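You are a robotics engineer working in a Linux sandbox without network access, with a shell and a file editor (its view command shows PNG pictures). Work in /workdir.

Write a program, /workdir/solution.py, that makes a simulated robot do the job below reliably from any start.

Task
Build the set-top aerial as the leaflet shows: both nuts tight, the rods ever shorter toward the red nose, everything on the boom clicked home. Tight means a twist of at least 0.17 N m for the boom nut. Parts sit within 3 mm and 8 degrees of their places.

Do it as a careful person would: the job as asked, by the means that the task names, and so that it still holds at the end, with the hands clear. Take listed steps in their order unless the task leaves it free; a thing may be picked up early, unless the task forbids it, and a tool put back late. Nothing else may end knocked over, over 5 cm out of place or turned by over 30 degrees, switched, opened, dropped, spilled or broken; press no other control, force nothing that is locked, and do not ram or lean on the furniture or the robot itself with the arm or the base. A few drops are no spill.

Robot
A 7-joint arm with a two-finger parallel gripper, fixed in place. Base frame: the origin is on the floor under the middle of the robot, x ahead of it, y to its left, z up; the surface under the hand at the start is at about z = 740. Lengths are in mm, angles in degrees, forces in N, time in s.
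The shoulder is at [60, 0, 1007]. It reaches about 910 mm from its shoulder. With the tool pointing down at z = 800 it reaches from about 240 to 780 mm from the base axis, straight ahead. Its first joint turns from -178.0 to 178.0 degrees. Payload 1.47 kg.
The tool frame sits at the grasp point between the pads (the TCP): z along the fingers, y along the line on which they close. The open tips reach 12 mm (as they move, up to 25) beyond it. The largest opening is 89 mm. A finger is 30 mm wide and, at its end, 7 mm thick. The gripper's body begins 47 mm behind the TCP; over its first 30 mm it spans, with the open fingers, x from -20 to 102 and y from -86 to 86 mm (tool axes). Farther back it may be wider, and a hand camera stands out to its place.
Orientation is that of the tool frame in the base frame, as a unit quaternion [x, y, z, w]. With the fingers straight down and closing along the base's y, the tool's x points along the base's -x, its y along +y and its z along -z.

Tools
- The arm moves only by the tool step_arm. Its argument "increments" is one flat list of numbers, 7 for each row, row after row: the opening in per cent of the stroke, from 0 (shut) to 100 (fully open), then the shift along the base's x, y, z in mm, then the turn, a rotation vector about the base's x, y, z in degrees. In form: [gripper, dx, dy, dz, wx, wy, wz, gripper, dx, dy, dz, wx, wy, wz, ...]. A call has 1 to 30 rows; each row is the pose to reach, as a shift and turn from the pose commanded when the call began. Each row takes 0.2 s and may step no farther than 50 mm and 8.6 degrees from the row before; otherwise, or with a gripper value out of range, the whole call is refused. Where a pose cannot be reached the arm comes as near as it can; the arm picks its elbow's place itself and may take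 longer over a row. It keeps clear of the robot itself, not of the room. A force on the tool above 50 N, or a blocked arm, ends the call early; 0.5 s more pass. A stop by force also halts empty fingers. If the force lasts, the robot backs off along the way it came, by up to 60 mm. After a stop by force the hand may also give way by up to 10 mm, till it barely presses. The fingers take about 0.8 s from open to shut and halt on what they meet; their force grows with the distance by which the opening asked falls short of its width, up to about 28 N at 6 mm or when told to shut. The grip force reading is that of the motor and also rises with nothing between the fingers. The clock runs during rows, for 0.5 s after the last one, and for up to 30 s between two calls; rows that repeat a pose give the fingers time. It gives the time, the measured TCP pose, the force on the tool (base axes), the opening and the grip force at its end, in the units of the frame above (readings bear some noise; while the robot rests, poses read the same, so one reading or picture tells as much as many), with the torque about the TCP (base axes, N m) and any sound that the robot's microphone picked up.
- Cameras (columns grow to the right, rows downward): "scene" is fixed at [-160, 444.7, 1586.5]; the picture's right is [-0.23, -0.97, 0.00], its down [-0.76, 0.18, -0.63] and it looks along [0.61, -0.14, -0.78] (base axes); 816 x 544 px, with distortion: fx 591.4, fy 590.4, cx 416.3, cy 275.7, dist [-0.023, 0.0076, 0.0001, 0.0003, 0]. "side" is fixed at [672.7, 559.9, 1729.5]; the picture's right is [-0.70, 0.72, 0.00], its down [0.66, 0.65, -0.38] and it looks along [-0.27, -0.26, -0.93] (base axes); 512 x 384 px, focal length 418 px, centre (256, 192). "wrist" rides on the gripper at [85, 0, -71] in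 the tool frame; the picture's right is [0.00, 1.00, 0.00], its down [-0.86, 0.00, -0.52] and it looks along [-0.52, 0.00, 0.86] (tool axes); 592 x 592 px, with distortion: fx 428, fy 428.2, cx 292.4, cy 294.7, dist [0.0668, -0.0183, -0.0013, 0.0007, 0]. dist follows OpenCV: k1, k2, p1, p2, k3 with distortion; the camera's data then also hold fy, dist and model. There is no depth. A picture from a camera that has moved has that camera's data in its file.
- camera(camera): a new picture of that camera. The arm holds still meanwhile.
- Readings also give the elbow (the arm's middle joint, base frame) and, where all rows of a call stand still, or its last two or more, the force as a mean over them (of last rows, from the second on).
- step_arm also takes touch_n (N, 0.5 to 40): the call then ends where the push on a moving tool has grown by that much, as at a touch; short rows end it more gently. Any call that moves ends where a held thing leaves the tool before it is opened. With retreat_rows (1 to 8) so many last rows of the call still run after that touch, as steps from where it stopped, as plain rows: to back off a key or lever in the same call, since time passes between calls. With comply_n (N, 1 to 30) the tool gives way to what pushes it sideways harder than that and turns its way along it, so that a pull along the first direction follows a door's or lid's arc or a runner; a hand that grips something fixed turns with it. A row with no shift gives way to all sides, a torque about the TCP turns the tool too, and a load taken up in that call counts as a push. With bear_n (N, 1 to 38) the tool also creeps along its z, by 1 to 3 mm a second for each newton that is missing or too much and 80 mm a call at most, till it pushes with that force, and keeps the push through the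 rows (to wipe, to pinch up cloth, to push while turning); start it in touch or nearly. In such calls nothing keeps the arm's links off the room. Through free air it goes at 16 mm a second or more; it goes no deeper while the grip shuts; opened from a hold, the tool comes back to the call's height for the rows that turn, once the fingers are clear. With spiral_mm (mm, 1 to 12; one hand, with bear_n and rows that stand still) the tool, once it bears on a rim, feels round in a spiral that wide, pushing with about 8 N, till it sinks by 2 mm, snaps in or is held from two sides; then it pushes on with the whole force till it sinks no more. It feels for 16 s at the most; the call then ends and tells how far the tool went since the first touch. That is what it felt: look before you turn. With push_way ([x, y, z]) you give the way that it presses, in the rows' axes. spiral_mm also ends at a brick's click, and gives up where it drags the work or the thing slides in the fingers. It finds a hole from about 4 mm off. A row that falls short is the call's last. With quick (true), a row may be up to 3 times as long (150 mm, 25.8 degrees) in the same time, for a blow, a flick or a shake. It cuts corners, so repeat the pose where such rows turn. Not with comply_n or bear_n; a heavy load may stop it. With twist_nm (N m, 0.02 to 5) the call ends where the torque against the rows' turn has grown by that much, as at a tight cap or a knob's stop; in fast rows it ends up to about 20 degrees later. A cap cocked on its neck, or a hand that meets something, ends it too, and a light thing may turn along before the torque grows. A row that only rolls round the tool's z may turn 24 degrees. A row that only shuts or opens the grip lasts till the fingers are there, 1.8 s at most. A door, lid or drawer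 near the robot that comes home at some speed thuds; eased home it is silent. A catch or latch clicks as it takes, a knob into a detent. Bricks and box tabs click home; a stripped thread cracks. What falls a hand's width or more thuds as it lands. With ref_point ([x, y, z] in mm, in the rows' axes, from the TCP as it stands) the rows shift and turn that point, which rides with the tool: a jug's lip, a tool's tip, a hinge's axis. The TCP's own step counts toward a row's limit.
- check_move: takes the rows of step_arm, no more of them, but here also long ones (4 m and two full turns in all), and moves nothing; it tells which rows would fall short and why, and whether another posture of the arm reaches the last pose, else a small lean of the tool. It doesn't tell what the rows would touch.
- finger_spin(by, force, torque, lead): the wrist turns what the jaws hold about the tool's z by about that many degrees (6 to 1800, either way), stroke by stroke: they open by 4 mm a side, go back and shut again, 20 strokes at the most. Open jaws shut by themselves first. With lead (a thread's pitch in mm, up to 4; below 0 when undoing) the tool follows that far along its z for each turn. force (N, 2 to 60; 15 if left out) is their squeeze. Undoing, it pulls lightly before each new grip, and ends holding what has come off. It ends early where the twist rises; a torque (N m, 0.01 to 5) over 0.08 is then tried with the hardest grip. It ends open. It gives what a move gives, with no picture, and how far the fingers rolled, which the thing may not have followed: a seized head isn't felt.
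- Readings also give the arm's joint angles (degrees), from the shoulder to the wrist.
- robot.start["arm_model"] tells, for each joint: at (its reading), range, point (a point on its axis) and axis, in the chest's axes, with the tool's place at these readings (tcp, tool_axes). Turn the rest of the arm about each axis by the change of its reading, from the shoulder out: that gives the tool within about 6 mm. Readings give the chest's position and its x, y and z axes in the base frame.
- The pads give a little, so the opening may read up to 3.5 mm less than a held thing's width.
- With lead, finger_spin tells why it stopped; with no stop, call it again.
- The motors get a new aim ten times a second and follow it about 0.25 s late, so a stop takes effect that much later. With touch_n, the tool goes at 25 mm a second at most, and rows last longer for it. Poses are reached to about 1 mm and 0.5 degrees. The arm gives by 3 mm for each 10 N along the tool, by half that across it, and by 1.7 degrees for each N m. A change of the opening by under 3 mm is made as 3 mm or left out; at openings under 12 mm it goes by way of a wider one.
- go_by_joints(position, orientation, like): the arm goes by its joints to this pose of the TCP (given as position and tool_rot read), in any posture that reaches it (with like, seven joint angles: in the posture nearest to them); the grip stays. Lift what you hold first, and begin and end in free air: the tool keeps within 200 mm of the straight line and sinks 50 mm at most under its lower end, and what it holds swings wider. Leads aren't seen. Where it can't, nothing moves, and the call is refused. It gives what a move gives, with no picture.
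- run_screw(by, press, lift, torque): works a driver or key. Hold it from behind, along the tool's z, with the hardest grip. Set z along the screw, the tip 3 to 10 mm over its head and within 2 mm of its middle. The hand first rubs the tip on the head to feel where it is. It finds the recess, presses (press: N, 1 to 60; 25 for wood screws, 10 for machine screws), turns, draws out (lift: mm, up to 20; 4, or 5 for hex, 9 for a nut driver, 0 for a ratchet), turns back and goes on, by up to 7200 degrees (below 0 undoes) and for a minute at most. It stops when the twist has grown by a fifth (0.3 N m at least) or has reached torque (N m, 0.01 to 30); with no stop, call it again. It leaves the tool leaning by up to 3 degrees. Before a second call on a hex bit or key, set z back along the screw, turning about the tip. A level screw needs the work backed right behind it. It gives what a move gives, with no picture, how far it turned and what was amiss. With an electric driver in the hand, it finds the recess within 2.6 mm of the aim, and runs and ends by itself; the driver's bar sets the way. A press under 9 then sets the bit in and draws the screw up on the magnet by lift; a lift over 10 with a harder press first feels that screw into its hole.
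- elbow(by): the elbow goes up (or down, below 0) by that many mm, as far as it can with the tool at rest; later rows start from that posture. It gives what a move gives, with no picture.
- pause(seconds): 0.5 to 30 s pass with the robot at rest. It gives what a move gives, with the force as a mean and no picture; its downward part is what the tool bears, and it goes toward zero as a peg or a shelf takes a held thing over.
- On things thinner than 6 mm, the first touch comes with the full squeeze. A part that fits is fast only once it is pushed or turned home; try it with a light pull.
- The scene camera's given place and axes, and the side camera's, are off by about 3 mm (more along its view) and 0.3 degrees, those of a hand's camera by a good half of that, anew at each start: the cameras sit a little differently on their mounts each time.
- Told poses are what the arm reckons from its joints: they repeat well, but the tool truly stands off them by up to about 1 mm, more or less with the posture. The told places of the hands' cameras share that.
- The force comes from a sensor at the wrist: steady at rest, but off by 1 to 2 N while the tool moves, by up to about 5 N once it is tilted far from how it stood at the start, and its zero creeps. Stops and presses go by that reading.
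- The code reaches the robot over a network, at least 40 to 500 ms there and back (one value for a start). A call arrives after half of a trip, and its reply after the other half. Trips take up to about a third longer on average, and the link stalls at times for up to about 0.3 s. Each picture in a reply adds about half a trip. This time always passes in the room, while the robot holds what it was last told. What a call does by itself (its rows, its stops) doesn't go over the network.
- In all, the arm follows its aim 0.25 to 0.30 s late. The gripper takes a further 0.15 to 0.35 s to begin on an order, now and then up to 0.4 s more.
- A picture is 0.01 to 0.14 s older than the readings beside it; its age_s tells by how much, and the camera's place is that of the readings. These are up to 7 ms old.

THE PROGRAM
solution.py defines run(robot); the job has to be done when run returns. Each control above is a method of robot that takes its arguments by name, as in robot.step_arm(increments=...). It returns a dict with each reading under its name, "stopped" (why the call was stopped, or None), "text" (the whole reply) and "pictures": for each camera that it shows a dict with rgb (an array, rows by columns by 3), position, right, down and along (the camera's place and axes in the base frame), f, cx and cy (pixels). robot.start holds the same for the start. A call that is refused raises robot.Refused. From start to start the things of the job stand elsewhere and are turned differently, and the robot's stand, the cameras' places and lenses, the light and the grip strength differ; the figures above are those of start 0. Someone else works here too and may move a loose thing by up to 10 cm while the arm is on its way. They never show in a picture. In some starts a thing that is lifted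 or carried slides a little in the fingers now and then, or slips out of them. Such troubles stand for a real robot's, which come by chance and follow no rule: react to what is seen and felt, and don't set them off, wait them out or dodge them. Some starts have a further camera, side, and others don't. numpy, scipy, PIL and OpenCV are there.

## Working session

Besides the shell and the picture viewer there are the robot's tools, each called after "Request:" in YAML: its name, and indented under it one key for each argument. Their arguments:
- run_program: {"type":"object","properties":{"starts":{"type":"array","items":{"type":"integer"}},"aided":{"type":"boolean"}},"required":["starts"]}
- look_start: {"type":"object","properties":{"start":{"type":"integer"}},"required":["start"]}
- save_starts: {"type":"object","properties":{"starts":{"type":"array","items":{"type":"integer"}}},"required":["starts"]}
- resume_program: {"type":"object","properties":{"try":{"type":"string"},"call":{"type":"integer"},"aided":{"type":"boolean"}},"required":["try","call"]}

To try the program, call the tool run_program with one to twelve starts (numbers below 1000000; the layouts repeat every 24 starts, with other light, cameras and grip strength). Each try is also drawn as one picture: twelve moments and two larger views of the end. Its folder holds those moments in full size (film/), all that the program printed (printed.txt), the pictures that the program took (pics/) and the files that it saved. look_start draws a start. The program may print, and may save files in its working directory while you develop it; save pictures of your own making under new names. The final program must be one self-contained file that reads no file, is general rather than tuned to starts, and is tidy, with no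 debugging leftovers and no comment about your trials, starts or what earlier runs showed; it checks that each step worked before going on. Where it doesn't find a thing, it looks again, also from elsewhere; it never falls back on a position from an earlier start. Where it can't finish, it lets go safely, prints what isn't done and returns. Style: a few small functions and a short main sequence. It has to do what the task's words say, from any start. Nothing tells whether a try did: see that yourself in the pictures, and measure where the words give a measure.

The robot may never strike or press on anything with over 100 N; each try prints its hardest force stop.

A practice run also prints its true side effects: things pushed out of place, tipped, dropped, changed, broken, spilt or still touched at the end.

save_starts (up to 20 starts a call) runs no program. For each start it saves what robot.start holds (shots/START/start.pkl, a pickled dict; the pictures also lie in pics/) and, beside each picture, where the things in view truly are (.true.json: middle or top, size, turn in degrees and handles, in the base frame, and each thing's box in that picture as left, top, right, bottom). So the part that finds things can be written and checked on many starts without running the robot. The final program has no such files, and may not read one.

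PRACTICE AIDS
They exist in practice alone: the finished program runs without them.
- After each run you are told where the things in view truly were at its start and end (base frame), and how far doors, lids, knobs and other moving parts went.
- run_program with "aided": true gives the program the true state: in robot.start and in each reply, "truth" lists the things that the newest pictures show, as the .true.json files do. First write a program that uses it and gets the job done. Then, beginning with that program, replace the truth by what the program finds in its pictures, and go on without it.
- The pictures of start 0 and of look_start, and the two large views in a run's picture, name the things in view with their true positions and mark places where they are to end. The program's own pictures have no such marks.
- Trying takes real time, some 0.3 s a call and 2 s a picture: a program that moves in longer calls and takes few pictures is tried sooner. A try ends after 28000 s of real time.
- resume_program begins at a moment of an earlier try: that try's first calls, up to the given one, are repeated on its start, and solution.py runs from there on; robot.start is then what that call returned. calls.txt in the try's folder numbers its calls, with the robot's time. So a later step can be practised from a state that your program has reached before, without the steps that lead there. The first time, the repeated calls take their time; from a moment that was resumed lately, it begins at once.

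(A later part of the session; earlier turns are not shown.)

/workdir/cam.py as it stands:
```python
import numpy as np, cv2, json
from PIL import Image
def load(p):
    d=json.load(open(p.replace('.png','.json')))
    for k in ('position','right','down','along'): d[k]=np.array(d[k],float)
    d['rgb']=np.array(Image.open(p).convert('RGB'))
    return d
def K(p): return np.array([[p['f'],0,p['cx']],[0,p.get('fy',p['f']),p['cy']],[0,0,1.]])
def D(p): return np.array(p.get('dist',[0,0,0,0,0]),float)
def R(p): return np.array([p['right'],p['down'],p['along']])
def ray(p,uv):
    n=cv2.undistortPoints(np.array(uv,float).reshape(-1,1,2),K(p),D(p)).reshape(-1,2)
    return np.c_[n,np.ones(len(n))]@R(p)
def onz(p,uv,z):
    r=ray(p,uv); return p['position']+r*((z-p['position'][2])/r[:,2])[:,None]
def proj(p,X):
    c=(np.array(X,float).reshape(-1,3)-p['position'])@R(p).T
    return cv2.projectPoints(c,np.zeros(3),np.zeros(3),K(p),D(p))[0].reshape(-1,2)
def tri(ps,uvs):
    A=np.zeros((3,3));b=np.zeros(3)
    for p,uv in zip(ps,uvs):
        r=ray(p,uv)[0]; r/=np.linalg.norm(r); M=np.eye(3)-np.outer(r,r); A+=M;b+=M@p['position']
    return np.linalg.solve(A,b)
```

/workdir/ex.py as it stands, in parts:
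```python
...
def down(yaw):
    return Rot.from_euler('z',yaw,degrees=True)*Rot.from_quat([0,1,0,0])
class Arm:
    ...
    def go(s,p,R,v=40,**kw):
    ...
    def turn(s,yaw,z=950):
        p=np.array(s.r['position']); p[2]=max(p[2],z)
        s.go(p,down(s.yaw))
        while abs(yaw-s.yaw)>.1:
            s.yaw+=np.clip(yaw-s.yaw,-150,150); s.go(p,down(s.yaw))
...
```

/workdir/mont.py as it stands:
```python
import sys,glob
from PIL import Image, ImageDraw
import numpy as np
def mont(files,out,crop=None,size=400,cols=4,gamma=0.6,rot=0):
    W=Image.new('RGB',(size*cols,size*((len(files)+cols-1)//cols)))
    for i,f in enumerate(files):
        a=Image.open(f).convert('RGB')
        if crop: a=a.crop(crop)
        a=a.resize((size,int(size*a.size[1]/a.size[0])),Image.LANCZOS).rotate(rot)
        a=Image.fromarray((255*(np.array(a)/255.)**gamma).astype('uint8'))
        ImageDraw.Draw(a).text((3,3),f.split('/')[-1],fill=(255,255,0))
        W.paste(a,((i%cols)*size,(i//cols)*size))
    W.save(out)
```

View /workdir/v/a.png

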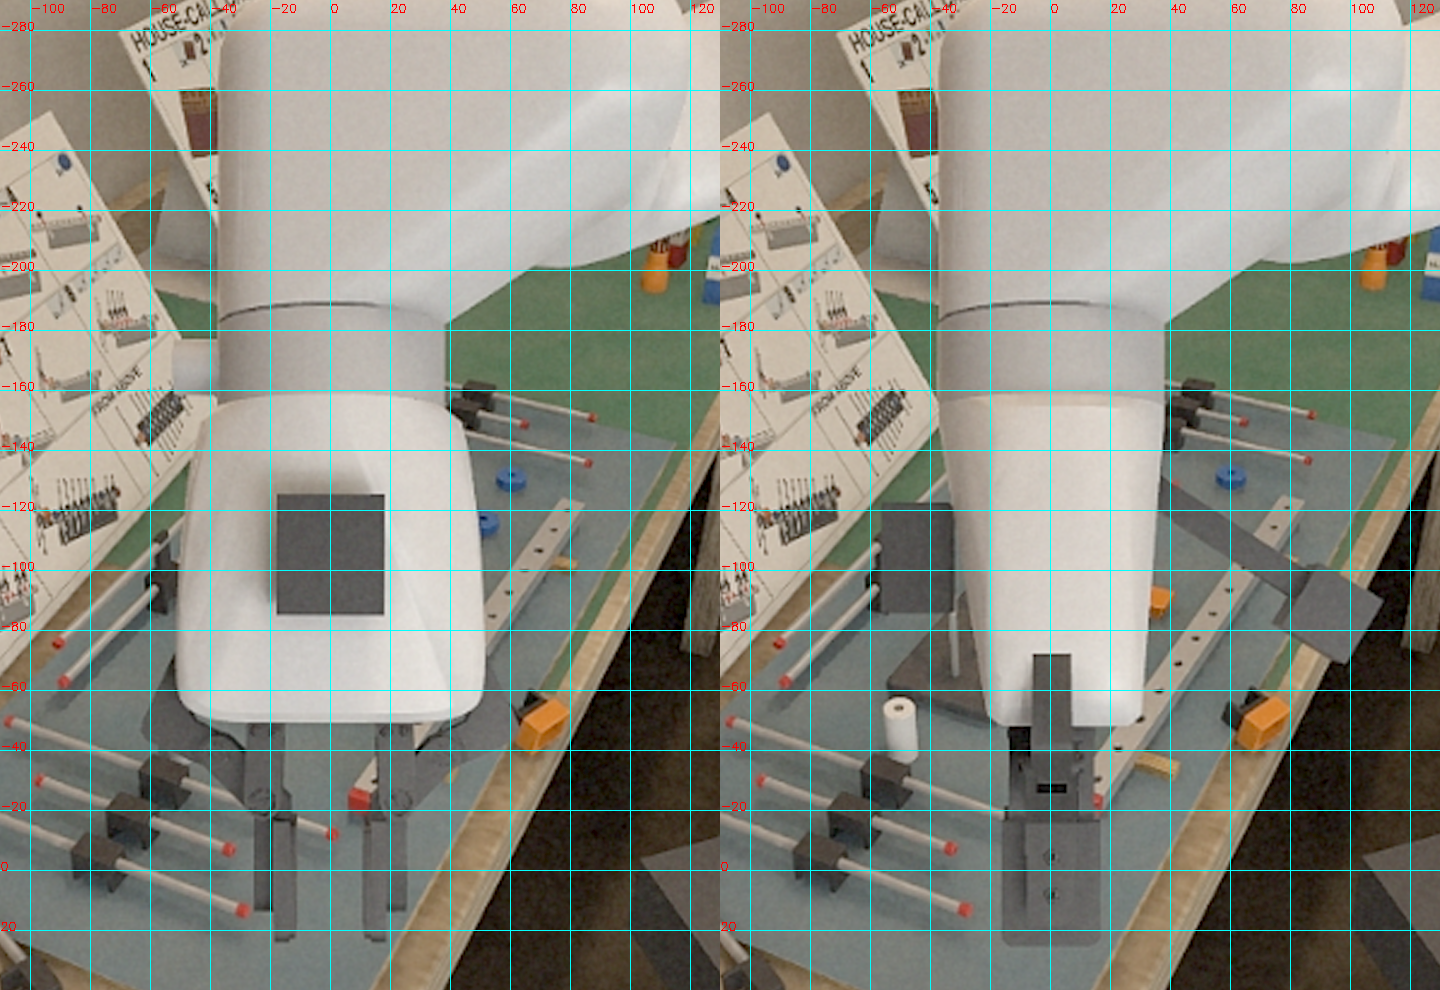

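```bash
cd /workdir; python3 -c "
from cam import *
U=np.array([1,-1,0])/2**.5; V=np.array([1,1,0])/2**.5
p=load('runs/004_start0/pics/098_wrist.png');s=592/800
c=onz(p,np.array([(240,106),(619,108),(617,226),(240,223)])*s,758);o=c.mean(0);print(c,o)
f=lambda X:np.c_[(X-o)@U,(X-o)@V].round(1)
print(f(c))
print('batten',f(onz(p,np.array([(204,342),(220,342),(547,339),(563,339)])*s,756)))
print('boom',f(onz(p,np.array([(127,386),(127,413),(665,381),(665,407),(148,399),(238,398),(547,395),(639,394)])*s,770)))
print('edge',f(onz(p,np.array([(400,424),(400,457)])*s,np.array([748,740]))))
p=load('runs/004_start0/pics/101_wrist.png')
print('edge',f(onz(p,np.array([(400,153),(105,97),(700,10)])*s,np.array([748,740,740]))))
p=load('runs/004_start0/pics/000_scene.png')
print('mat',f(onz(p,[(148,413),(319,532),(540,210)],748)))
print(f(np.array([[647,209,0],[306,549,0],[226,630,0],[701,155,0],[506,499,0]])))
"
cat > solution.py <<'E'
import sys,json; sys.path.insert(0,'/workdir')
import ex
from ex import *
LOG=open('log.txt','w')
ex.print=lambda *a:print(*a,file=LOG)
def run(robot):
    a=Arm(robot)
    T=robot.start['truth']
    json.dump(T,open('truth.json','w'))
    if isinstance(T,dict): T=T.get('things',T)
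    slot={260:258,240:-222,220:334,200:-298,180:220,160:-336,140:-260,120:296}
    o=np.median([np.array(t['centre'])-U*slot[int(t['size'][1])] for t in T if t['name']=='aerial rod'],0); o[2]=748
    az=lambda p:np.degrees(np.arctan2(p[1],p[0]-60))
    robot.go_by_joints(position=[350,300,1030],orientation=list(down(-45).as_quat()),like=[45,0,0,100,0,80,-90])
    a.r=robot.pause(seconds=.5); a.yaw=-45
    def view(p,yaw,h,off=22):
        R=down(yaw); cam=np.array(p)+Z*h+R.apply([1,0,0])*h*np.tan(np.radians(off))
        q=cam-R.apply([85,0,-71])
        if abs(yaw-a.yaw)>60: a.turn(yaw,z=900)
        a.yaw=yaw; a.go(q,R); a.r=robot.pause(seconds=.5); r=robot.camera(camera='wrist')
        json.dump({k:r[k] for k in('position','tool_rot','truth','clock','joint angles')},open('t%07.1f.json'%r['clock'],'w'))
    for side in (0,1):
        for u in ((280,0,-280) if side==0 else (-280,0,280)):
            p=o+U*u-V*40
            view(p,az(p)-40 if side==0 else az(p)-320,330)
    robot.camera(camera='scene')
    for side in (1,0):
      for t in sorted(T,key=lambda t:np.dot(t['centre'],U)*(-1 if side else 1)):
        if t['name']=='aerial rod' and t['tilt']==0 and t['size'][1] not in (120,200): continue
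        p=np.array(t['centre'])
        view(p,az(p)-45 if side==0 else az(p)-315,190,28)
E
```

```text
[[429.69274026 504.65157085 758.        ]
 [621.91197667 306.42691446 758.        ]
 [561.94381187 246.96000315 758.        ]
 [369.11380988 446.32104853 758.        ]] [495.66558467 376.08988425 758.        ]
[[-137.6   44.3]
 [ 138.5   40. ]
 [ 138.2  -44.4]
 [-139.1  -39.8]]
batten [[-167.5 -127.1]
 [-155.7 -127.1]
 [  88.1 -126.3]
 [  99.9 -126.4]]
boom [[-217.6 -159.9]
 [-217.8 -179.2]
 [ 167.7 -158.6]
 [ 167.7 -177.2]
 [-202.9 -169.2]
 [-138.9 -168.9]
 [  84.3 -168. ]
 [ 149.5 -167.8]]
edge [[ -21.8 -189.4]
 [ -21.9 -215.5]]
edge [[ -53.7  137.3]
 [-232.   171.3]
 [ 124.9  222. ]]
mat [[-390.9  147.4]
 [-389.4 -183.3]
 [ 331.5 -179.8]]
[[ 225.2  -11.1]
 [-256.4  -11.8]
 [-370.2  -11.1]
 [ 301.5  -11.1]
 [ -79.6   94.2]]
```

Request:
run_program:
  starts: [0,3]
  aided: true

```text
start 0: the program crashed; ended at 7 s after 5 calls; force stops 0; side effects: none; picture: runs/006_start0/film.png
truly, at the start (base frame, mm): aerial boom middle [358.0, 274.0, 763.0], turned -45.0 degrees; boom pillar middle [261.0, 426.0, 768.0], turned 43.0 degrees; boom pillar middle [325.0, 404.0, 768.0], turned 44.0 degrees; boom nut middle [642.0, 366.0, 754.0], turned -160.0 degrees; boom nut middle [438.0, 264.0, 754.0], turned -132.0 degrees; aerial rod middle [647.0, 209.0, 760.0], turned -45.0 degrees; aerial rod middle [306.0, 549.0, 760.0], turned -45.0 degrees; aerial rod middle [701.0, 155.0, 760.0], turned -45.0 degrees; aerial rod middle [252.0, 603.0, 760.0], turned -45.0 degrees; aerial rod middle [594.0, 242.0, 757.0], turned -57.0 degrees; aerial rod middle [226.0, 630.0, 760.0], turned -45.0 degrees; aerial rod middle [279.0, 576.0, 760.0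], turned -45.0 degrees; aerial rod middle [674.0, 182.0, 760.0], turned -45.0 degrees; twin-rod reflector middle [506.0, 499.0, 779.0], turned 45.0 degrees; terminal box middle [307.0, 493.0, 760.0], turned -138.0 degrees; terminal box lid middle [433.0, 317.0, 755.0], turned -45.0 degrees
truly, at the end (base frame, mm): aerial boom middle [358.0, 274.0, 763.0], turned -45.0 degrees; boom pillar middle [261.0, 426.0, 768.0], turned 43.0 degrees; boom pillar middle [325.0, 404.0, 768.0], turned 44.0 degrees; boom nut middle [642.0, 366.0, 754.0], turned -160.0 degrees; boom nut middle [438.0, 264.0, 754.0], turned -132.0 degrees; aerial rod middle [647.0, 209.0, 760.0], turned -45.0 degrees; aerial rod middle [306.0, 549.0, 760.0], turned -45.0 degrees; aerial rod middle [701.0, 155.0, 760.0], turned -45.0 degrees; aerial rod middle [252.0, 603.0, 760.0], turned -45.0 degrees; aerial rod middle [594.0, 242.0, 757.0], turned -57.0 degrees; aerial rod middle [226.0, 630.0, 760.0], turned -45.0 degrees; aerial rod middle [279.0, 576.0, 760.0], turned -45.0 degrees; aerial rod middle [674.0, 182.0, 760.0], turned -45.0 degrees; twin-rod reflector middle [506.0, 499.0, 779.0], turned 45.0 degrees; terminal box middle [307.0, 493.0, 760.0], turned -138.0 degrees; terminal box lid middle [433.0, 317.0, 755.0], turned -45.0 degrees
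Traceback (most recent call last):
  File "solution.py", line 25, in run
    view(p,az(p)-40 if side==0 else az(p)-320,330)
    ~~~~^^^^^^^^^^^^^^^^^^^^^^^^^^^^^^^^^^^^^^^^^^
  File "solution.py", line 21, in view
    json.dump({k:r[k] for k in('position','tool_rot','truth','clock','joint angles')},open('t%07.1f.json'%r['clock'],'w'))
                 ~^^^
KeyError: 'position'

start 3: the program crashed; ended at 7 s after 5 calls; force stops 0; side effects: none; picture: runs/006_start3/film.png
truly, at the start (base frame, mm): aerial boom middle [367.0, 294.0, 763.0], turned -45.0 degrees; boom pillar middle [319.0, 504.0, 768.0], turned -118.0 degrees; boom pillar middle [331.0, 446.0, 768.0], turned -59.0 degrees; boom nut middle [423.0, 185.0, 754.0], turned -59.0 degrees; boom nut middle [516.0, 234.0, 754.0], turned -45.0 degrees; aerial rod middle [647.0, 209.0, 760.0], turned -45.0 degrees; aerial rod middle [306.0, 550.0, 760.0], turned -45.0 degrees; aerial rod middle [726.0, 123.0, 754.0], turned -32.0 degrees; aerial rod middle [252.0, 603.0, 760.0], turned -45.0 degrees; aerial rod middle [620.0, 236.0, 760.0], turned -45.0 degrees; aerial rod middle [160.0, 589.0, 757.0], turned 147.0 degrees; aerial rod middle [279.0, 576.0, 760.0], turned -45.0 degrees; aerial rod middle [674.0, 182.0, 760.0], turned -45.0 degrees; twin-rod reflector middle [514.0, 499.0, 779.0], turned 50.0 degrees; terminal box middle [377.0, 543.0, 760.0], turned 114.0 degrees; terminal box lid middle [612.0, 292.0, 755.0], turned -38.0 degrees
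truly, at the end (base frame, mm): aerial boom middle [367.0, 294.0, 763.0], turned -45.0 degrees; boom pillar middle [319.0, 504.0, 768.0], turned -118.0 degrees; boom nut middle [423.0, 185.0, 754.0], turned -59.0 degrees; boom nut middle [516.0, 234.0, 754.0], turned -45.0 degrees; aerial rod middle [647.0, 209.0, 760.0], turned -45.0 degrees; aerial rod middle [306.0, 550.0, 760.0], turned -45.0 degrees; aerial rod middle [726.0, 123.0, 754.0], turned -32.0 degrees; aerial rod middle [252.0, 603.0, 760.0], turned -45.0 degrees; aerial rod middle [620.0, 236.0, 760.0], turned -45.0 degrees; aerial rod middle [160.0, 589.0, 757.0], turned 147.0 degrees; aerial rod middle [279.0, 576.0, 760.0], turned -45.0 degrees; aerial rod middle [674.0, 182.0, 760.0], turned -45.0 degrees; twin-rod reflector middle [514.0, 499.0, 779.0], turned 50.0 degrees; terminal box middle [377.0, 543.0, 760.0], turned 114.0 degrees; terminal box lid middle [612.0, 292.0, 755.0], turned -38.0 degrees; aerial foot middle [470.0, 400.0, 790.0], turned -45.0 degrees
Traceback (most recent call last):
  File "solution.py", line 25, in run
    view(p,az(p)-40 if side==0 else az(p)-320,330)
    ~~~~^^^^^^^^^^^^^^^^^^^^^^^^^^^^^^^^^^^^^^^^^^
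  File "solution.py", line 21, in view
    json.dump({k:r[k] for k in('position','tool_rot','truth','clock','joint angles')},open('t%07.1f.json'%r['clock'],'w'))
                 ~^^^
KeyError: 'position'
```

```bash
cd /workdir; sed -i "s/json.dump({k:r\[k\] for k in('position','tool_rot','truth','clock','joint angles')},open('t%07.1f.json'%r\['clock'\],'w'))/json.dump(dict({k:a.r[k] for k in('position','tool_rot','clock','joint angles')},truth=r.get('truth'),keys=list(r),text=r['text']),open('t%07.1f.json'%a.r['clock'],'w'))/" solution.py
```

```text
(no output)
```

Request:
run_program:
  starts: [0,3,8,22]
  aided: true

```text
start 0: the program ran to its end; ended at 104 s after 93 calls; force stops 0; side effects: none; picture: runs/007_start0/film.png
truly, at the start (base frame, mm): aerial boom middle [358.0, 274.0, 763.0], turned -45.0 degrees; boom pillar middle [261.0, 426.0, 768.0], turned 43.0 degrees; boom pillar middle [325.0, 404.0, 768.0], turned 44.0 degrees; boom nut middle [642.0, 366.0, 754.0], turned -160.0 degrees; boom nut middle [438.0, 264.0, 754.0], turned -132.0 degrees; aerial rod middle [647.0, 209.0, 760.0], turned -45.0 degrees; aerial rod middle [306.0, 549.0, 760.0], turned -45.0 degrees; aerial rod middle [701.0, 155.0, 760.0], turned -45.0 degrees; aerial rod middle [252.0, 603.0, 760.0], turned -45.0 degrees; aerial rod middle [594.0, 242.0, 757.0], turned -57.0 degrees; aerial rod middle [226.0, 630.0, 760.0], turned -45.0 degrees; aerial rod middle [279.0, 576.0, 760.0], turned -45.0 degrees; aerial rod middle [674.0, 182.0, 760.0], turned -45.0 degrees; twin-rod reflector middle [506.0, 499.0, 779.0], turned 45.0 degrees; terminal box middle [307.0, 493.0, 760.0], turned -138.0 degrees; terminal box lid middle [433.0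, 317.0, 755.0], turned -45.0 degrees
truly, at the end (base frame, mm): aerial boom middle [358.0, 274.0, 763.0], turned -45.0 degrees; boom pillar middle [261.0, 426.0, 768.0], turned 43.0 degrees; boom pillar middle [325.0, 404.0, 768.0], turned 44.0 degrees; boom nut middle [642.0, 366.0, 754.0], turned -160.0 degrees; boom nut middle [438.0, 264.0, 754.0], turned -132.0 degrees; aerial rod middle [647.0, 209.0, 760.0], turned -45.0 degrees; aerial rod middle [306.0, 549.0, 760.0], turned -45.0 degrees; aerial rod middle [701.0, 155.0, 760.0], turned -45.0 degrees; aerial rod middle [252.0, 603.0, 760.0], turned -45.0 degrees; aerial rod middle [594.0, 242.0, 757.0], turned -57.0 degrees; aerial rod middle [226.0, 630.0, 760.0], turned -45.0 degrees; aerial rod middle [279.0, 576.0, 760.0], turned -45.0 degrees; aerial rod middle [674.0, 182.0, 760.0], turned -45.0 degrees; twin-rod reflector middle [506.0, 499.0, 779.0], turned 45.0 degrees; terminal box middle [307.0, 493.0, 760.0], turned -138.0 degrees; terminal box lid middle [433.0, 317.0, 755.0], turned -45.0 degrees

start 3: the program ran to its end; ended at 117 s after 99 calls; force stops 0; side effects: none; picture: runs/007_start3/film.png
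truly, at the start (base frame, mm): aerial boom middle [367.0, 294.0, 763.0], turned -45.0 degrees; boom pillar middle [319.0, 504.0, 768.0], turned -118.0 degrees; boom pillar middle [331.0, 446.0, 768.0], turned -59.0 degrees; boom nut middle [423.0, 185.0, 754.0], turned -59.0 degrees; boom nut middle [516.0, 234.0, 754.0], turned -45.0 degrees; aerial rod middle [647.0, 209.0, 760.0], turned -45.0 degrees; aerial rod middle [306.0, 550.0, 760.0], turned -45.0 degrees; aerial rod middle [726.0, 123.0, 754.0], turned -32.0 degrees; aerial rod middle [252.0, 603.0, 760.0], turned -45.0 degrees; aerial rod middle [620.0, 236.0, 760.0], turned -45.0 degrees; aerial rod middle [160.0, 589.0, 757.0], turned 147.0 degrees; aerial rod middle [279.0, 576.0, 760.0], turned -45.0 degrees; aerial rod middle [674.0, 182.0, 760.0], turned -45.0 degrees; twin-rod reflector middle [514.0, 499.0, 779.0], turned 50.0 degrees; terminal box middle [377.0, 543.0, 760.0], turned 114.0 degrees; terminal box lid middle [612.0, 292.0, 755.0], turned -38.0 degrees
truly, at the end (base frame, mm): aerial boom middle [367.0, 294.0, 763.0], turned -45.0 degrees; boom pillar middle [319.0, 504.0, 768.0], turned -118.0 degrees; boom nut middle [423.0, 185.0, 754.0], turned -59.0 degrees; boom nut middle [516.0, 234.0, 754.0], turned -45.0 degrees; aerial rod middle [647.0, 209.0, 760.0], turned -45.0 degrees; aerial rod middle [306.0, 550.0, 760.0], turned -45.0 degrees; aerial rod middle [726.0, 123.0, 754.0], turned -32.0 degrees; aerial rod middle [252.0, 603.0, 760.0], turned -45.0 degrees; aerial rod middle [620.0, 236.0, 760.0], turned -45.0 degrees; aerial rod middle [160.0, 589.0, 757.0], turned 147.0 degrees; aerial rod middle [279.0, 576.0, 760.0], turned -45.0 degrees; aerial rod middle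 [674.0, 182.0, 760.0], turned -45.0 degrees; twin-rod reflector middle [514.0, 499.0, 779.0], turned 50.0 degrees; terminal box middle [377.0, 543.0, 760.0], turned 114.0 degrees; terminal box lid middle [612.0, 292.0, 755.0], turned -38.0 degrees; pocket torch middle [898.0, -141.0, 787.0], turned -41.0 degrees

start 8: the program ran to its end; ended at 115 s after 93 calls; force stops 0; side effects: none; picture: runs/007_start8/film.png
truly, at the start (base frame, mm): aerial boom middle [261.0, 400.0, 763.0], turned -45.0 degrees; boom pillar middle [44.0, 716.0, 760.0], turned 93.0 degrees; boom pillar middle [225.0, 629.0, 768.0], turned 85.0 degrees; boom nut middle [397.0, 335.0, 754.0], turned 127.0 degrees; boom nut middle [495.0, 400.0, 754.0], turned -37.0 degrees; aerial rod middle [541.0, 315.0, 760.0], turned -45.0 degrees; aerial rod middle [200.0, 656.0, 760.0], turned -45.0 degrees; aerial rod middle [595.0, 261.0, 760.0], turned -45.0 degrees; aerial rod middle [146.0, 709.0, 760.0], turned -45.0 degrees; aerial rod middle [514.0, 342.0, 760.0], turned -45.0 degrees; aerial rod middle [130.0, 797.0, 753.0], turned 139.0 degrees; aerial rod middle [173.0, 682.0, 760.0], turned -45.0 degrees; aerial rod middle [568.0, 288.0, 760.0], turned -45.0 degrees; twin-rod reflector middle [399.0, 605.0, 779.0], turned 45.0 degrees; terminal box middle [236.0, 519.0, 760.0], turned 77.0 degrees; terminal box lid middle [293.0, 429.0, 755.0], turned -161.0 degrees
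truly, at the end (base frame, mm): aerial boom middle [261.0, 400.0, 763.0], turned -45.0 degrees; boom pillar middle [44.0, 716.0, 760.0], turned 93.0 degrees; boom pillar middle [225.0, 629.0, 768.0], turned 85.0 degrees; boom nut middle [397.0, 335.0, 754.0], turned 127.0 degrees; boom nut middle [495.0, 400.0, 754.0], turned -37.0 degrees; aerial rod middle [541.0, 315.0, 760.0], turned -45.0 degrees; aerial rod middle [200.0, 656.0, 760.0], turned -45.0 degrees; aerial rod middle [595.0, 261.0, 760.0], turned -45.0 degrees; aerial rod middle [146.0, 709.0, 760.0], turned -45.0 degrees; aerial rod middle [514.0, 342.0, 760.0], turned -45.0 degrees; aerial rod middle [130.0, 797.0, 753.0], turned 139.0 degrees; aerial rod middle [173.0, 682.0, 760.0], turned -45.0 degrees; aerial rod middle [568.0, 288.0, 760.0], turned -45.0 degrees; twin-rod reflector middle [399.0, 605.0, 779.0], turned 45.0 degrees; terminal box middle [236.0, 519.0, 760.0], turned 77.0 degrees; terminal box lid middle [293.0, 429.0, 755.0], turned -161.0 degrees

start 22: the program ran to its end; ended at 115 s after 99 calls; force stops 0; side effects: none; picture: runs/007_start22/film.png
truly, at the start (base frame, mm): aerial boom middle [373.0, 230.0, 763.0], turned 133.0 degrees; boom pillar middle [341.0, 460.0, 768.0], turned 64.0 degrees; boom pillar middle [370.0, 307.0, 768.0], turned -170.0 degrees; boom nut middle [568.0, 113.0, 754.0], turned -166.0 degrees; boom nut middle [516.0, 163.0, 754.0], turned -45.0 degrees; aerial rod middle [647.0, 138.0, 760.0], turned -45.0 degrees; aerial rod middle [306.0, 479.0, 760.0], turned -45.0 degrees; aerial rod middle [701.0, 84.0, 760.0], turned -45.0 degrees; aerial rod middle [252.0, 533.0, 760.0], turned -45.0 degrees; aerial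 rod middle [636.0, 223.0, 757.0], turned 131.0 degrees; aerial rod middle [183.0, 587.0, 750.0], turned -159.0 degrees; aerial rod middle [279.0, 506.0, 760.0], turned -45.0 degrees; aerial rod middle [674.0, 111.0, 760.0], turned -45.0 degrees; twin-rod reflector middle [505.0, 428.0, 779.0], turned 45.0 degrees; terminal box middle [289.0, 229.0, 755.0], turned -135.0 degrees; terminal box lid middle [433.0, 246.0, 755.0], turned -45.0 degrees
truly, at the end (base frame, mm): aerial boom middle [373.0, 230.0, 763.0], turned 133.0 degrees; boom pillar middle [341.0, 460.0, 768.0], turned 64.0 degrees; boom pillar middle [370.0, 307.0, 768.0], turned -170.0 degrees; boom nut middle [568.0, 113.0, 754.0], turned -166.0 degrees; boom nut middle [516.0, 163.0, 754.0], turned -45.0 degrees; aerial rod middle [647.0, 138.0, 760.0], turned -45.0 degrees; aerial rod middle [306.0, 479.0, 760.0], turned -45.0 degrees; aerial rod middle [701.0, 84.0, 760.0], turned -45.0 degrees; aerial rod middle [252.0, 533.0, 760.0], turned -45.0 degrees; aerial rod middle [636.0, 223.0, 757.0], turned 131.0 degrees; aerial rod middle [183.0, 587.0, 750.0], turned -159.0 degrees; aerial rod middle [279.0, 506.0, 760.0], turned -45.0 degrees; aerial rod middle [674.0, 111.0, 760.0], turned -45.0 degrees; twin-rod reflector middle [505.0, 428.0, 779.0], turned 45.0 degrees; terminal box middle [289.0, 229.0, 755.0], turned -135.0 degrees; terminal box lid middle [433.0, 246.0, 755.0], turned -45.0 degrees
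```

```bash
cd /workdir; ls runs; cat runs/*start3/t0007*.json | cut -c1-600 | head -5; grep -c "out of reach" runs/*/log.txt
```

```text
003_start0
004_start0
005_start22
006_start0
006_start3
007_start0
007_start22
007_start3
007_start8
{"position": [168.8, 575.5, 876.5], "tool_rot": [0.889, -0.459, -0.001, -0.001], "clock": 71.7, "joint angles": [98.6, 29.0, -23.3, 95.7, 13.1, 58.0, 125.6], "truth": [{"name": "aerial boom", "centre": [367.0, 294.0, 763.0], "size": [384.0, 21.0, 14.0], "yaw": -45.0, "tilt": 0, "foot_top_z": [756.0, 770.0]}, {"name": "boom pillar", "centre": [319.0, 504.0, 768.0], "size": [18.0, 18.0, 40.0], "yaw": -118.0, "tilt": 0, "foot_top_z": [748.0, 788.0]}, {"name": "boom nut", "centre": [423.0, 185.0, 754.0], "size": [23.0, 23.0, 13.0], "yaw": -59.0, "tilt": 0, "foot_top_z": [748.0, 761.0]}, {"name": "
runs/006_start0/log.txt:0
runs/006_start3/log.txt:0
runs/007_start0/log.txt:0
runs/007_start22/log.txt:0
runs/007_start3/log.txt:0
runs/007_start8/log.txt:2
```

```bash
cd /workdir; python3 -c "
from mont import *
f=sorted(glob.glob('runs/007_start8/pics/*wrist.png'))[1:]
g=sorted(glob.glob('runs/007_start22/pics/*wrist.png'))[1:]
mont(f[:6]+[g[1],g[2],g[3]],'v/a.png',size=500,cols=3,gamma=.8)
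"; python3 -c "
import json,glob
d=json.load(open(sorted(glob.glob('/workdir/runs/007_start3/t0*'))[1]));print(d['keys'],d['text'],[t for t in d['truth'] if 'foot' in t['name']])"
```

```text
['stopped', 'text', 'taken', 'truth', 'pictures'] taken []
```

View /workdir/v/a.png

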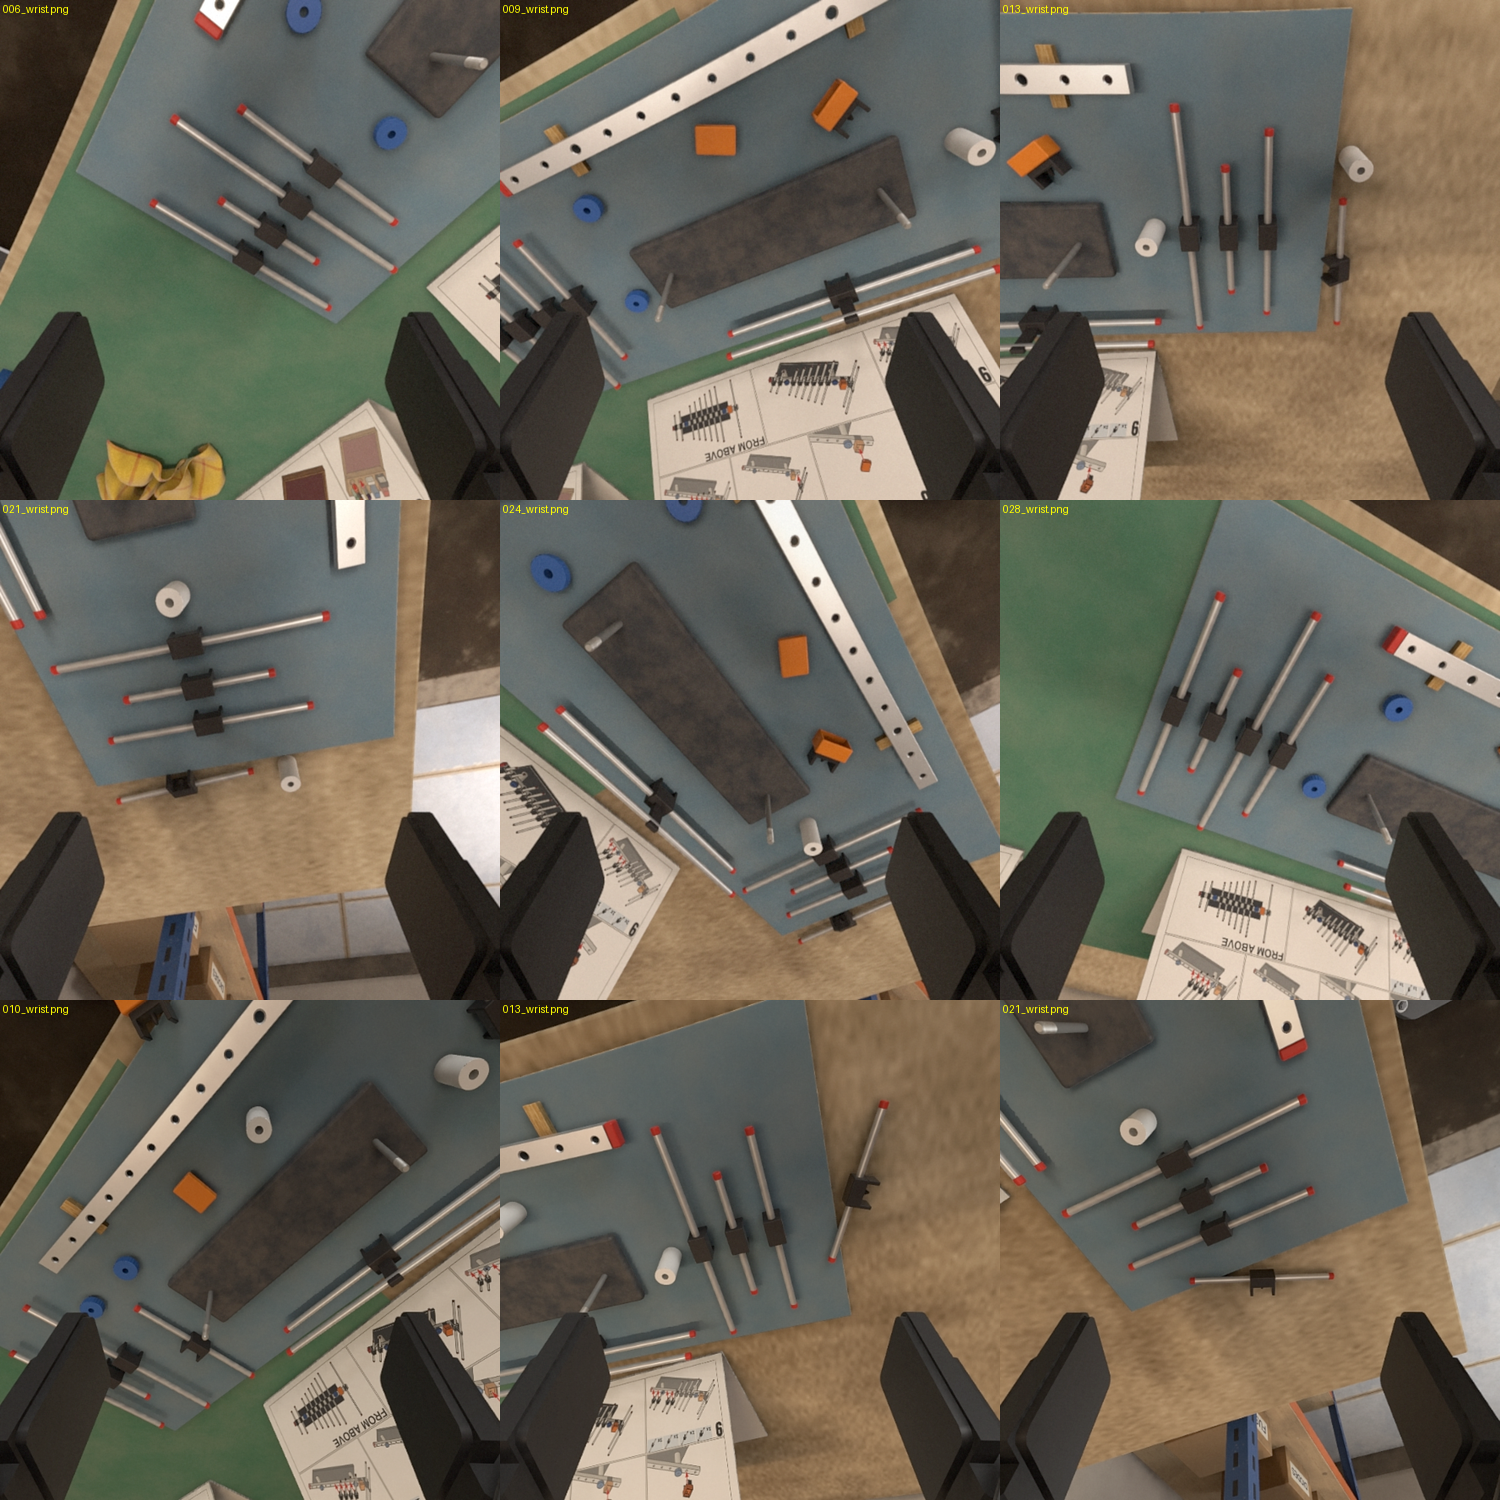

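```bash
cd /workdir; python3 - <<'E'
import json,glob
for r in sorted(glob.glob('runs/007*')):
    s=set()
    for f in glob.glob(r+'/t0*json'):
        for t in json.load(open(f))['truth']:
            if not any(k in t['name'] for k in('rod','boom','terminal')): s.add(str((t['name'],t['centre'],t['size'],t['yaw'])))
    print(r,s)
E
cat > col.py <<'E'
from cam import *
import glob
U=np.array([1,-1,0])/2**.5; V=np.array([1,1,0])/2**.5; Z=np.array([0,0,1.])
im=np.full((800,1600,3),255,'uint8')
cols=dict(mat=(0,160,160),black=(0,0,0),metal=(150,150,150),red=(255,0,0),orange=(255,140,0),blue=(0,0,255),white=(255,0,255),boom=(120,0,200),wood=(150,100,30),plate=(90,60,60),green=(0,200,0))
for s in range(24):
    T=json.load(open(f'shots/{s}/pics/000_scene.true.json'))['things']
    p=load(f'shots/{s}/pics/000_wrist.png'); g=cv2.GaussianBlur(p['rgb'].astype('float32'),(0,0),.8)
    slot={260:258,240:-222,220:334,200:-298,180:220,160:-336,140:-260,120:296}
    o=np.median([np.array(t['centre'])-U*slot[int(t['size'][1])] for t in T if t['name']=='aerial rod'],0); o[2]=748
    S={k:[] for k in cols}
    for u in range(-340,341,40):
        S['mat']+=[o+U*u-V*110,o+U*u+V*60]; S['wood']+=[o+U*u-V*195-Z*8]
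    for u in range(-60,61,20): S['plate']+=[o+U*u+Z*10]
    for v in range(-100,100,30): S['green']+=[o+U*450+V*v-Z*8]
    for t in T:
        c=np.array(t['centre']); a=np.radians(t['yaw']); y=np.array([-np.sin(a),np.cos(a),0]); x=np.cross(y,Z)
        if t['name']=='aerial rod' and t['tilt']==0:
            L=t['size'][1]/2
            S['black']+=[c+Z*12,c]; S['metal']+=[c+Z*5+y*30,c+Z*5-y*30]; S['red']+=[c+Z*5+y*(L-3),c+Z*5-y*(L-3)]
        if 'lid' in t['name']: S['orange']+=[c+Z*6,c+y*8+Z*5]
        if 'nut' in t['name']: S['blue']+=[c+Z*6+y*7,c+Z*6-y*7]
        if 'pillar' in t['name']: S['white']+=[c,c+Z*19+y*6]
        if t['name']=='aerial boom': S['boom']+=[c+Z*7+x*k*32 for k in range(-5,6)]
    C={}
    for k,X in S.items():
        uv=proj(p,X) if X else np.zeros((0,2)); uv=uv[(uv[:,0]>2)&(uv[:,0]<590)&(uv[:,1]>2)&(uv[:,1]<360)].round().astype(int)
        C[k]=g[uv[:,1],uv[:,0]]
    if len(C['mat'])<4: continue
    m=np.median(C['mat'],0); print(s,m.round(),end='; ')
    for k,c in C.items():
        l=np.log((c+2)/(m+2))
        for r,gg,b in l:
            cv2.circle(im,(int(300+(r-b)*200),int(400-(gg-(r+b)/2)*400)),2,cols[k],-1)
            cv2.circle(im,(int(1100+(r-b)*200),int(400-(r+gg+b)/3*250)),2,cols[k],-1)
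for x0 in (300,1100):
    for v in np.arange(-1,2.5,.5): cv2.line(im,(int(x0+v*200),0),(int(x0+v*200),800),(220,220,220)); cv2.putText(im,str(v),(int(x0+v*200),12),0,.4,(0,0,0))
for v in np.arange(-1,1.1,.25): cv2.putText(im,str(v),(0,int(400-v*400)),0,.4,(0,0,0)); cv2.putText(im,str(v),(820,int(400-v*250)),0,.4,(0,0,0))
Image.fromarray(im).save('v/a.png')
E
python3 col.py
```

```text
runs/007_start0 set()
runs/007_start22 set()
runs/007_start3 {"('pocket torch', [898.0, -141.0, 787.0], [28.0, 28.0, 95.0], -41.0)", "('aerial foot', [470.0, 400.0, 790.0], [276.0, 84.0, 83.0], -45.0)", "('aerial job board', [451.0, 381.0, 748.0], [720.0, 326.0, 16.0], -45.0)"}
runs/007_start8 set()
0 [81. 85. 78.]; 1 [62. 68. 65.]; 2 [75. 79. 75.]; 3 [73. 76. 69.]; 4 [ 94. 113. 117.]; 5 [90. 94. 93.]; 6 [100. 110. 104.]; 7 [77. 81. 74.]; 8 [80. 87. 85.]; 9 [82. 86. 87.]; 10 [94. 99. 96.]; 11 [111. 123. 117.]; 12 [137. 152. 150.]; 13 [58. 62. 59.]; 14 [85. 89. 86.]; 15 [73. 82. 80.]; 16 [77. 81. 80.]; 17 [162. 175. 173.]; 18 [119. 125. 122.]; 19 [62. 65. 64.]; 20 [87. 97. 94.]; 21 [ 94. 104.  96.]; 22 [110. 109.  91.]; 23 [68. 74. 71.]; 
```

View /workdir/v/a.png

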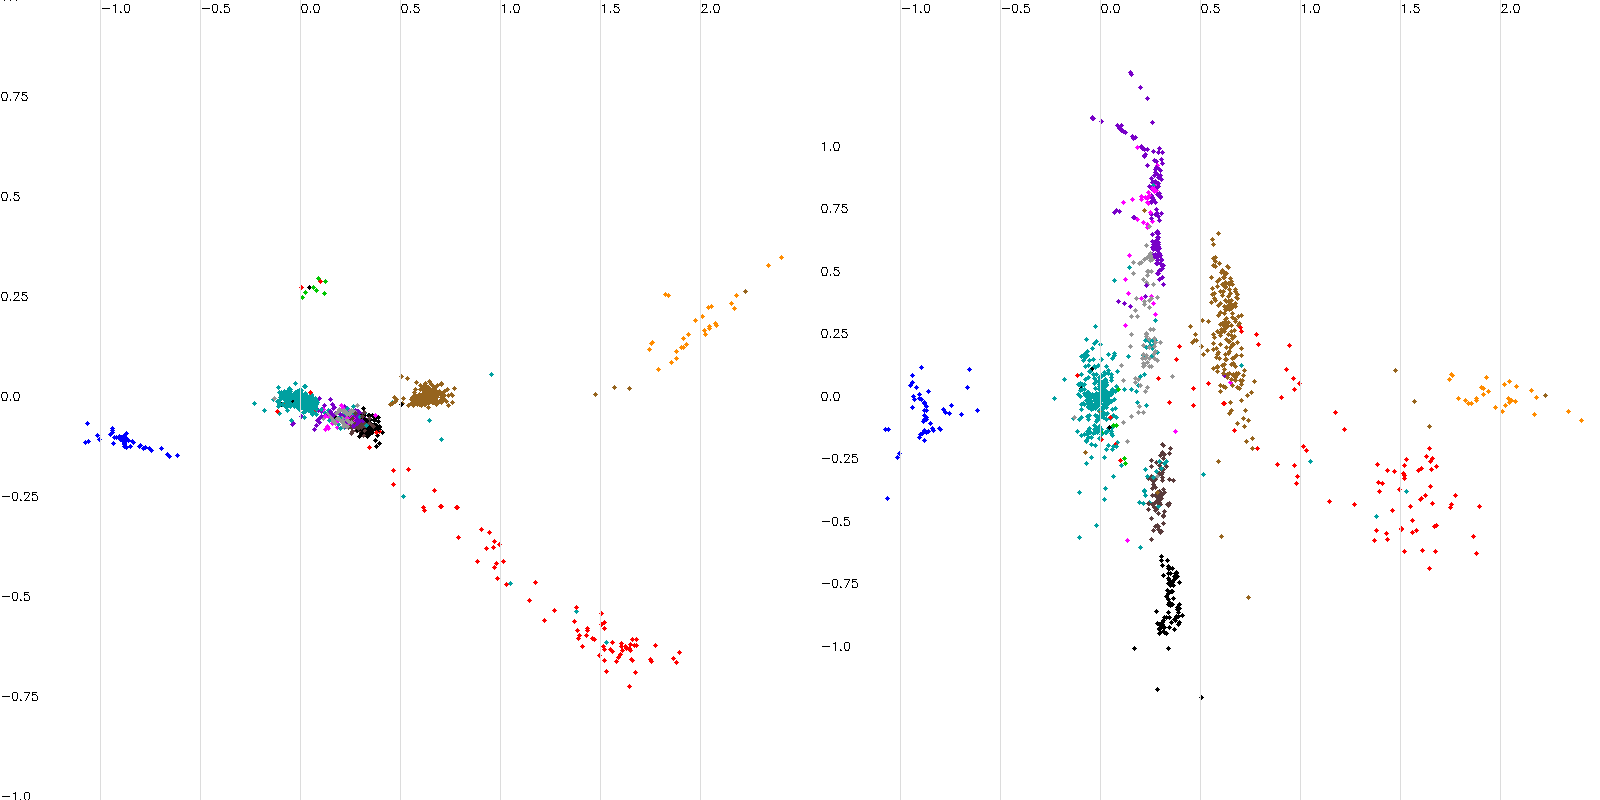

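```bash
cd /workdir; cat > col2.py <<'E'
from cam import *
import glob
U=np.array([1,-1,0])/2**.5; V=np.array([1,1,0])/2**.5; Z=np.array([0,0,1.])
for run,o in (('007_start0',[451,381,748]),('007_start22',[451,310,748]),('007_start8',[345,487,748])):
  for f in sorted(glob.glob(f'runs/{run}/pics/*wrist.png'))[::2]:
    p=load(f);g=cv2.GaussianBlur(p['rgb'].astype('float32'),(0,0),.8)
    X=np.array([o+U*u+V*v for u in range(-340,341,10) for v in range(-150,151,10)])
    X=X[(X-p['position'])@p['along']>50]
    uv=proj(p,X); uv=uv[(uv[:,0]>2)&(uv[:,0]<590)&(uv[:,1]>2)&(uv[:,1]<360)].round().astype(int)
    c=np.log(g[uv[:,1],uv[:,0]]+2); m=np.median(c,0)
    print(len(c),np.exp(m).round(),(m[0]-m[2]).round(2),end=' | ')
  print()
E
python3 col2.py
```

```text
1381 [87. 89. 80.] 0.09 | 1106 [83. 85. 77.] 0.08 | 734 [83. 84. 76.] 0.09 | 792 [85. 88. 81.] 0.05 | 494 [73. 76. 69.] 0.06 | 361 [84. 87. 79.] 0.06 | 252 [87. 89. 75.] 0.15 | 469 [73. 74. 67.] 0.08 | 517 [66. 67. 60.] 0.09 | 326 [70. 70. 63.] 0.1 | 401 [77. 80. 74.] 0.04 | 433 [73. 67. 61.] 0.17 | 458 [73. 73. 64.] 0.13 | 346 [77. 78. 73.] 0.04 | 432 [77. 79. 73.] 0.05 | 
278 [111. 117. 108.] 0.02 | 1064 [57. 60. 56.] 0.02 | 737 [67. 70. 67.] 0.0 | 822 [65. 68. 63.] 0.02 | 418 [61. 64. 61.] -0.01 | 438 [64. 67. 63.] 0.01 | 338 [64. 66. 61.] 0.05 | 502 [60. 63. 58.] 0.04 | 548 [55. 58. 56.] -0.01 | 176 [59. 64. 62.] -0.04 | 322 [55. 60. 59.] -0.06 | 158 [67. 72. 65.] 0.03 | 432 [53. 49. 46.] 0.15 | 447 [54. 57. 53.] 0.02 | 437 [57. 60. 58.] -0.02 | 441 [58. 63. 58.] -0.0 | 
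1349 [87. 93. 92.] -0.06 | 1194 [74. 80. 79.] -0.06 | 711 [76. 83. 82.] -0.08 | 776 [86. 92. 91.] -0.05 | 456 [65. 72. 71.] -0.09 | 401 [71. 76. 74.] -0.04 | 422 [69. 67. 66.] 0.05 | 544 [75. 79. 78.] -0.04 | 398 [73. 79. 77.] -0.06 | 265 [86. 91. 88.] -0.03 | 379 [71. 76. 74.] -0.04 | 482 [78. 85. 84.] -0.08 | 320 [83. 87. 82.] 0.02 | 442 [68. 73. 73.] -0.07 | 425 [77. 83. 81.] -0.06 | 
```

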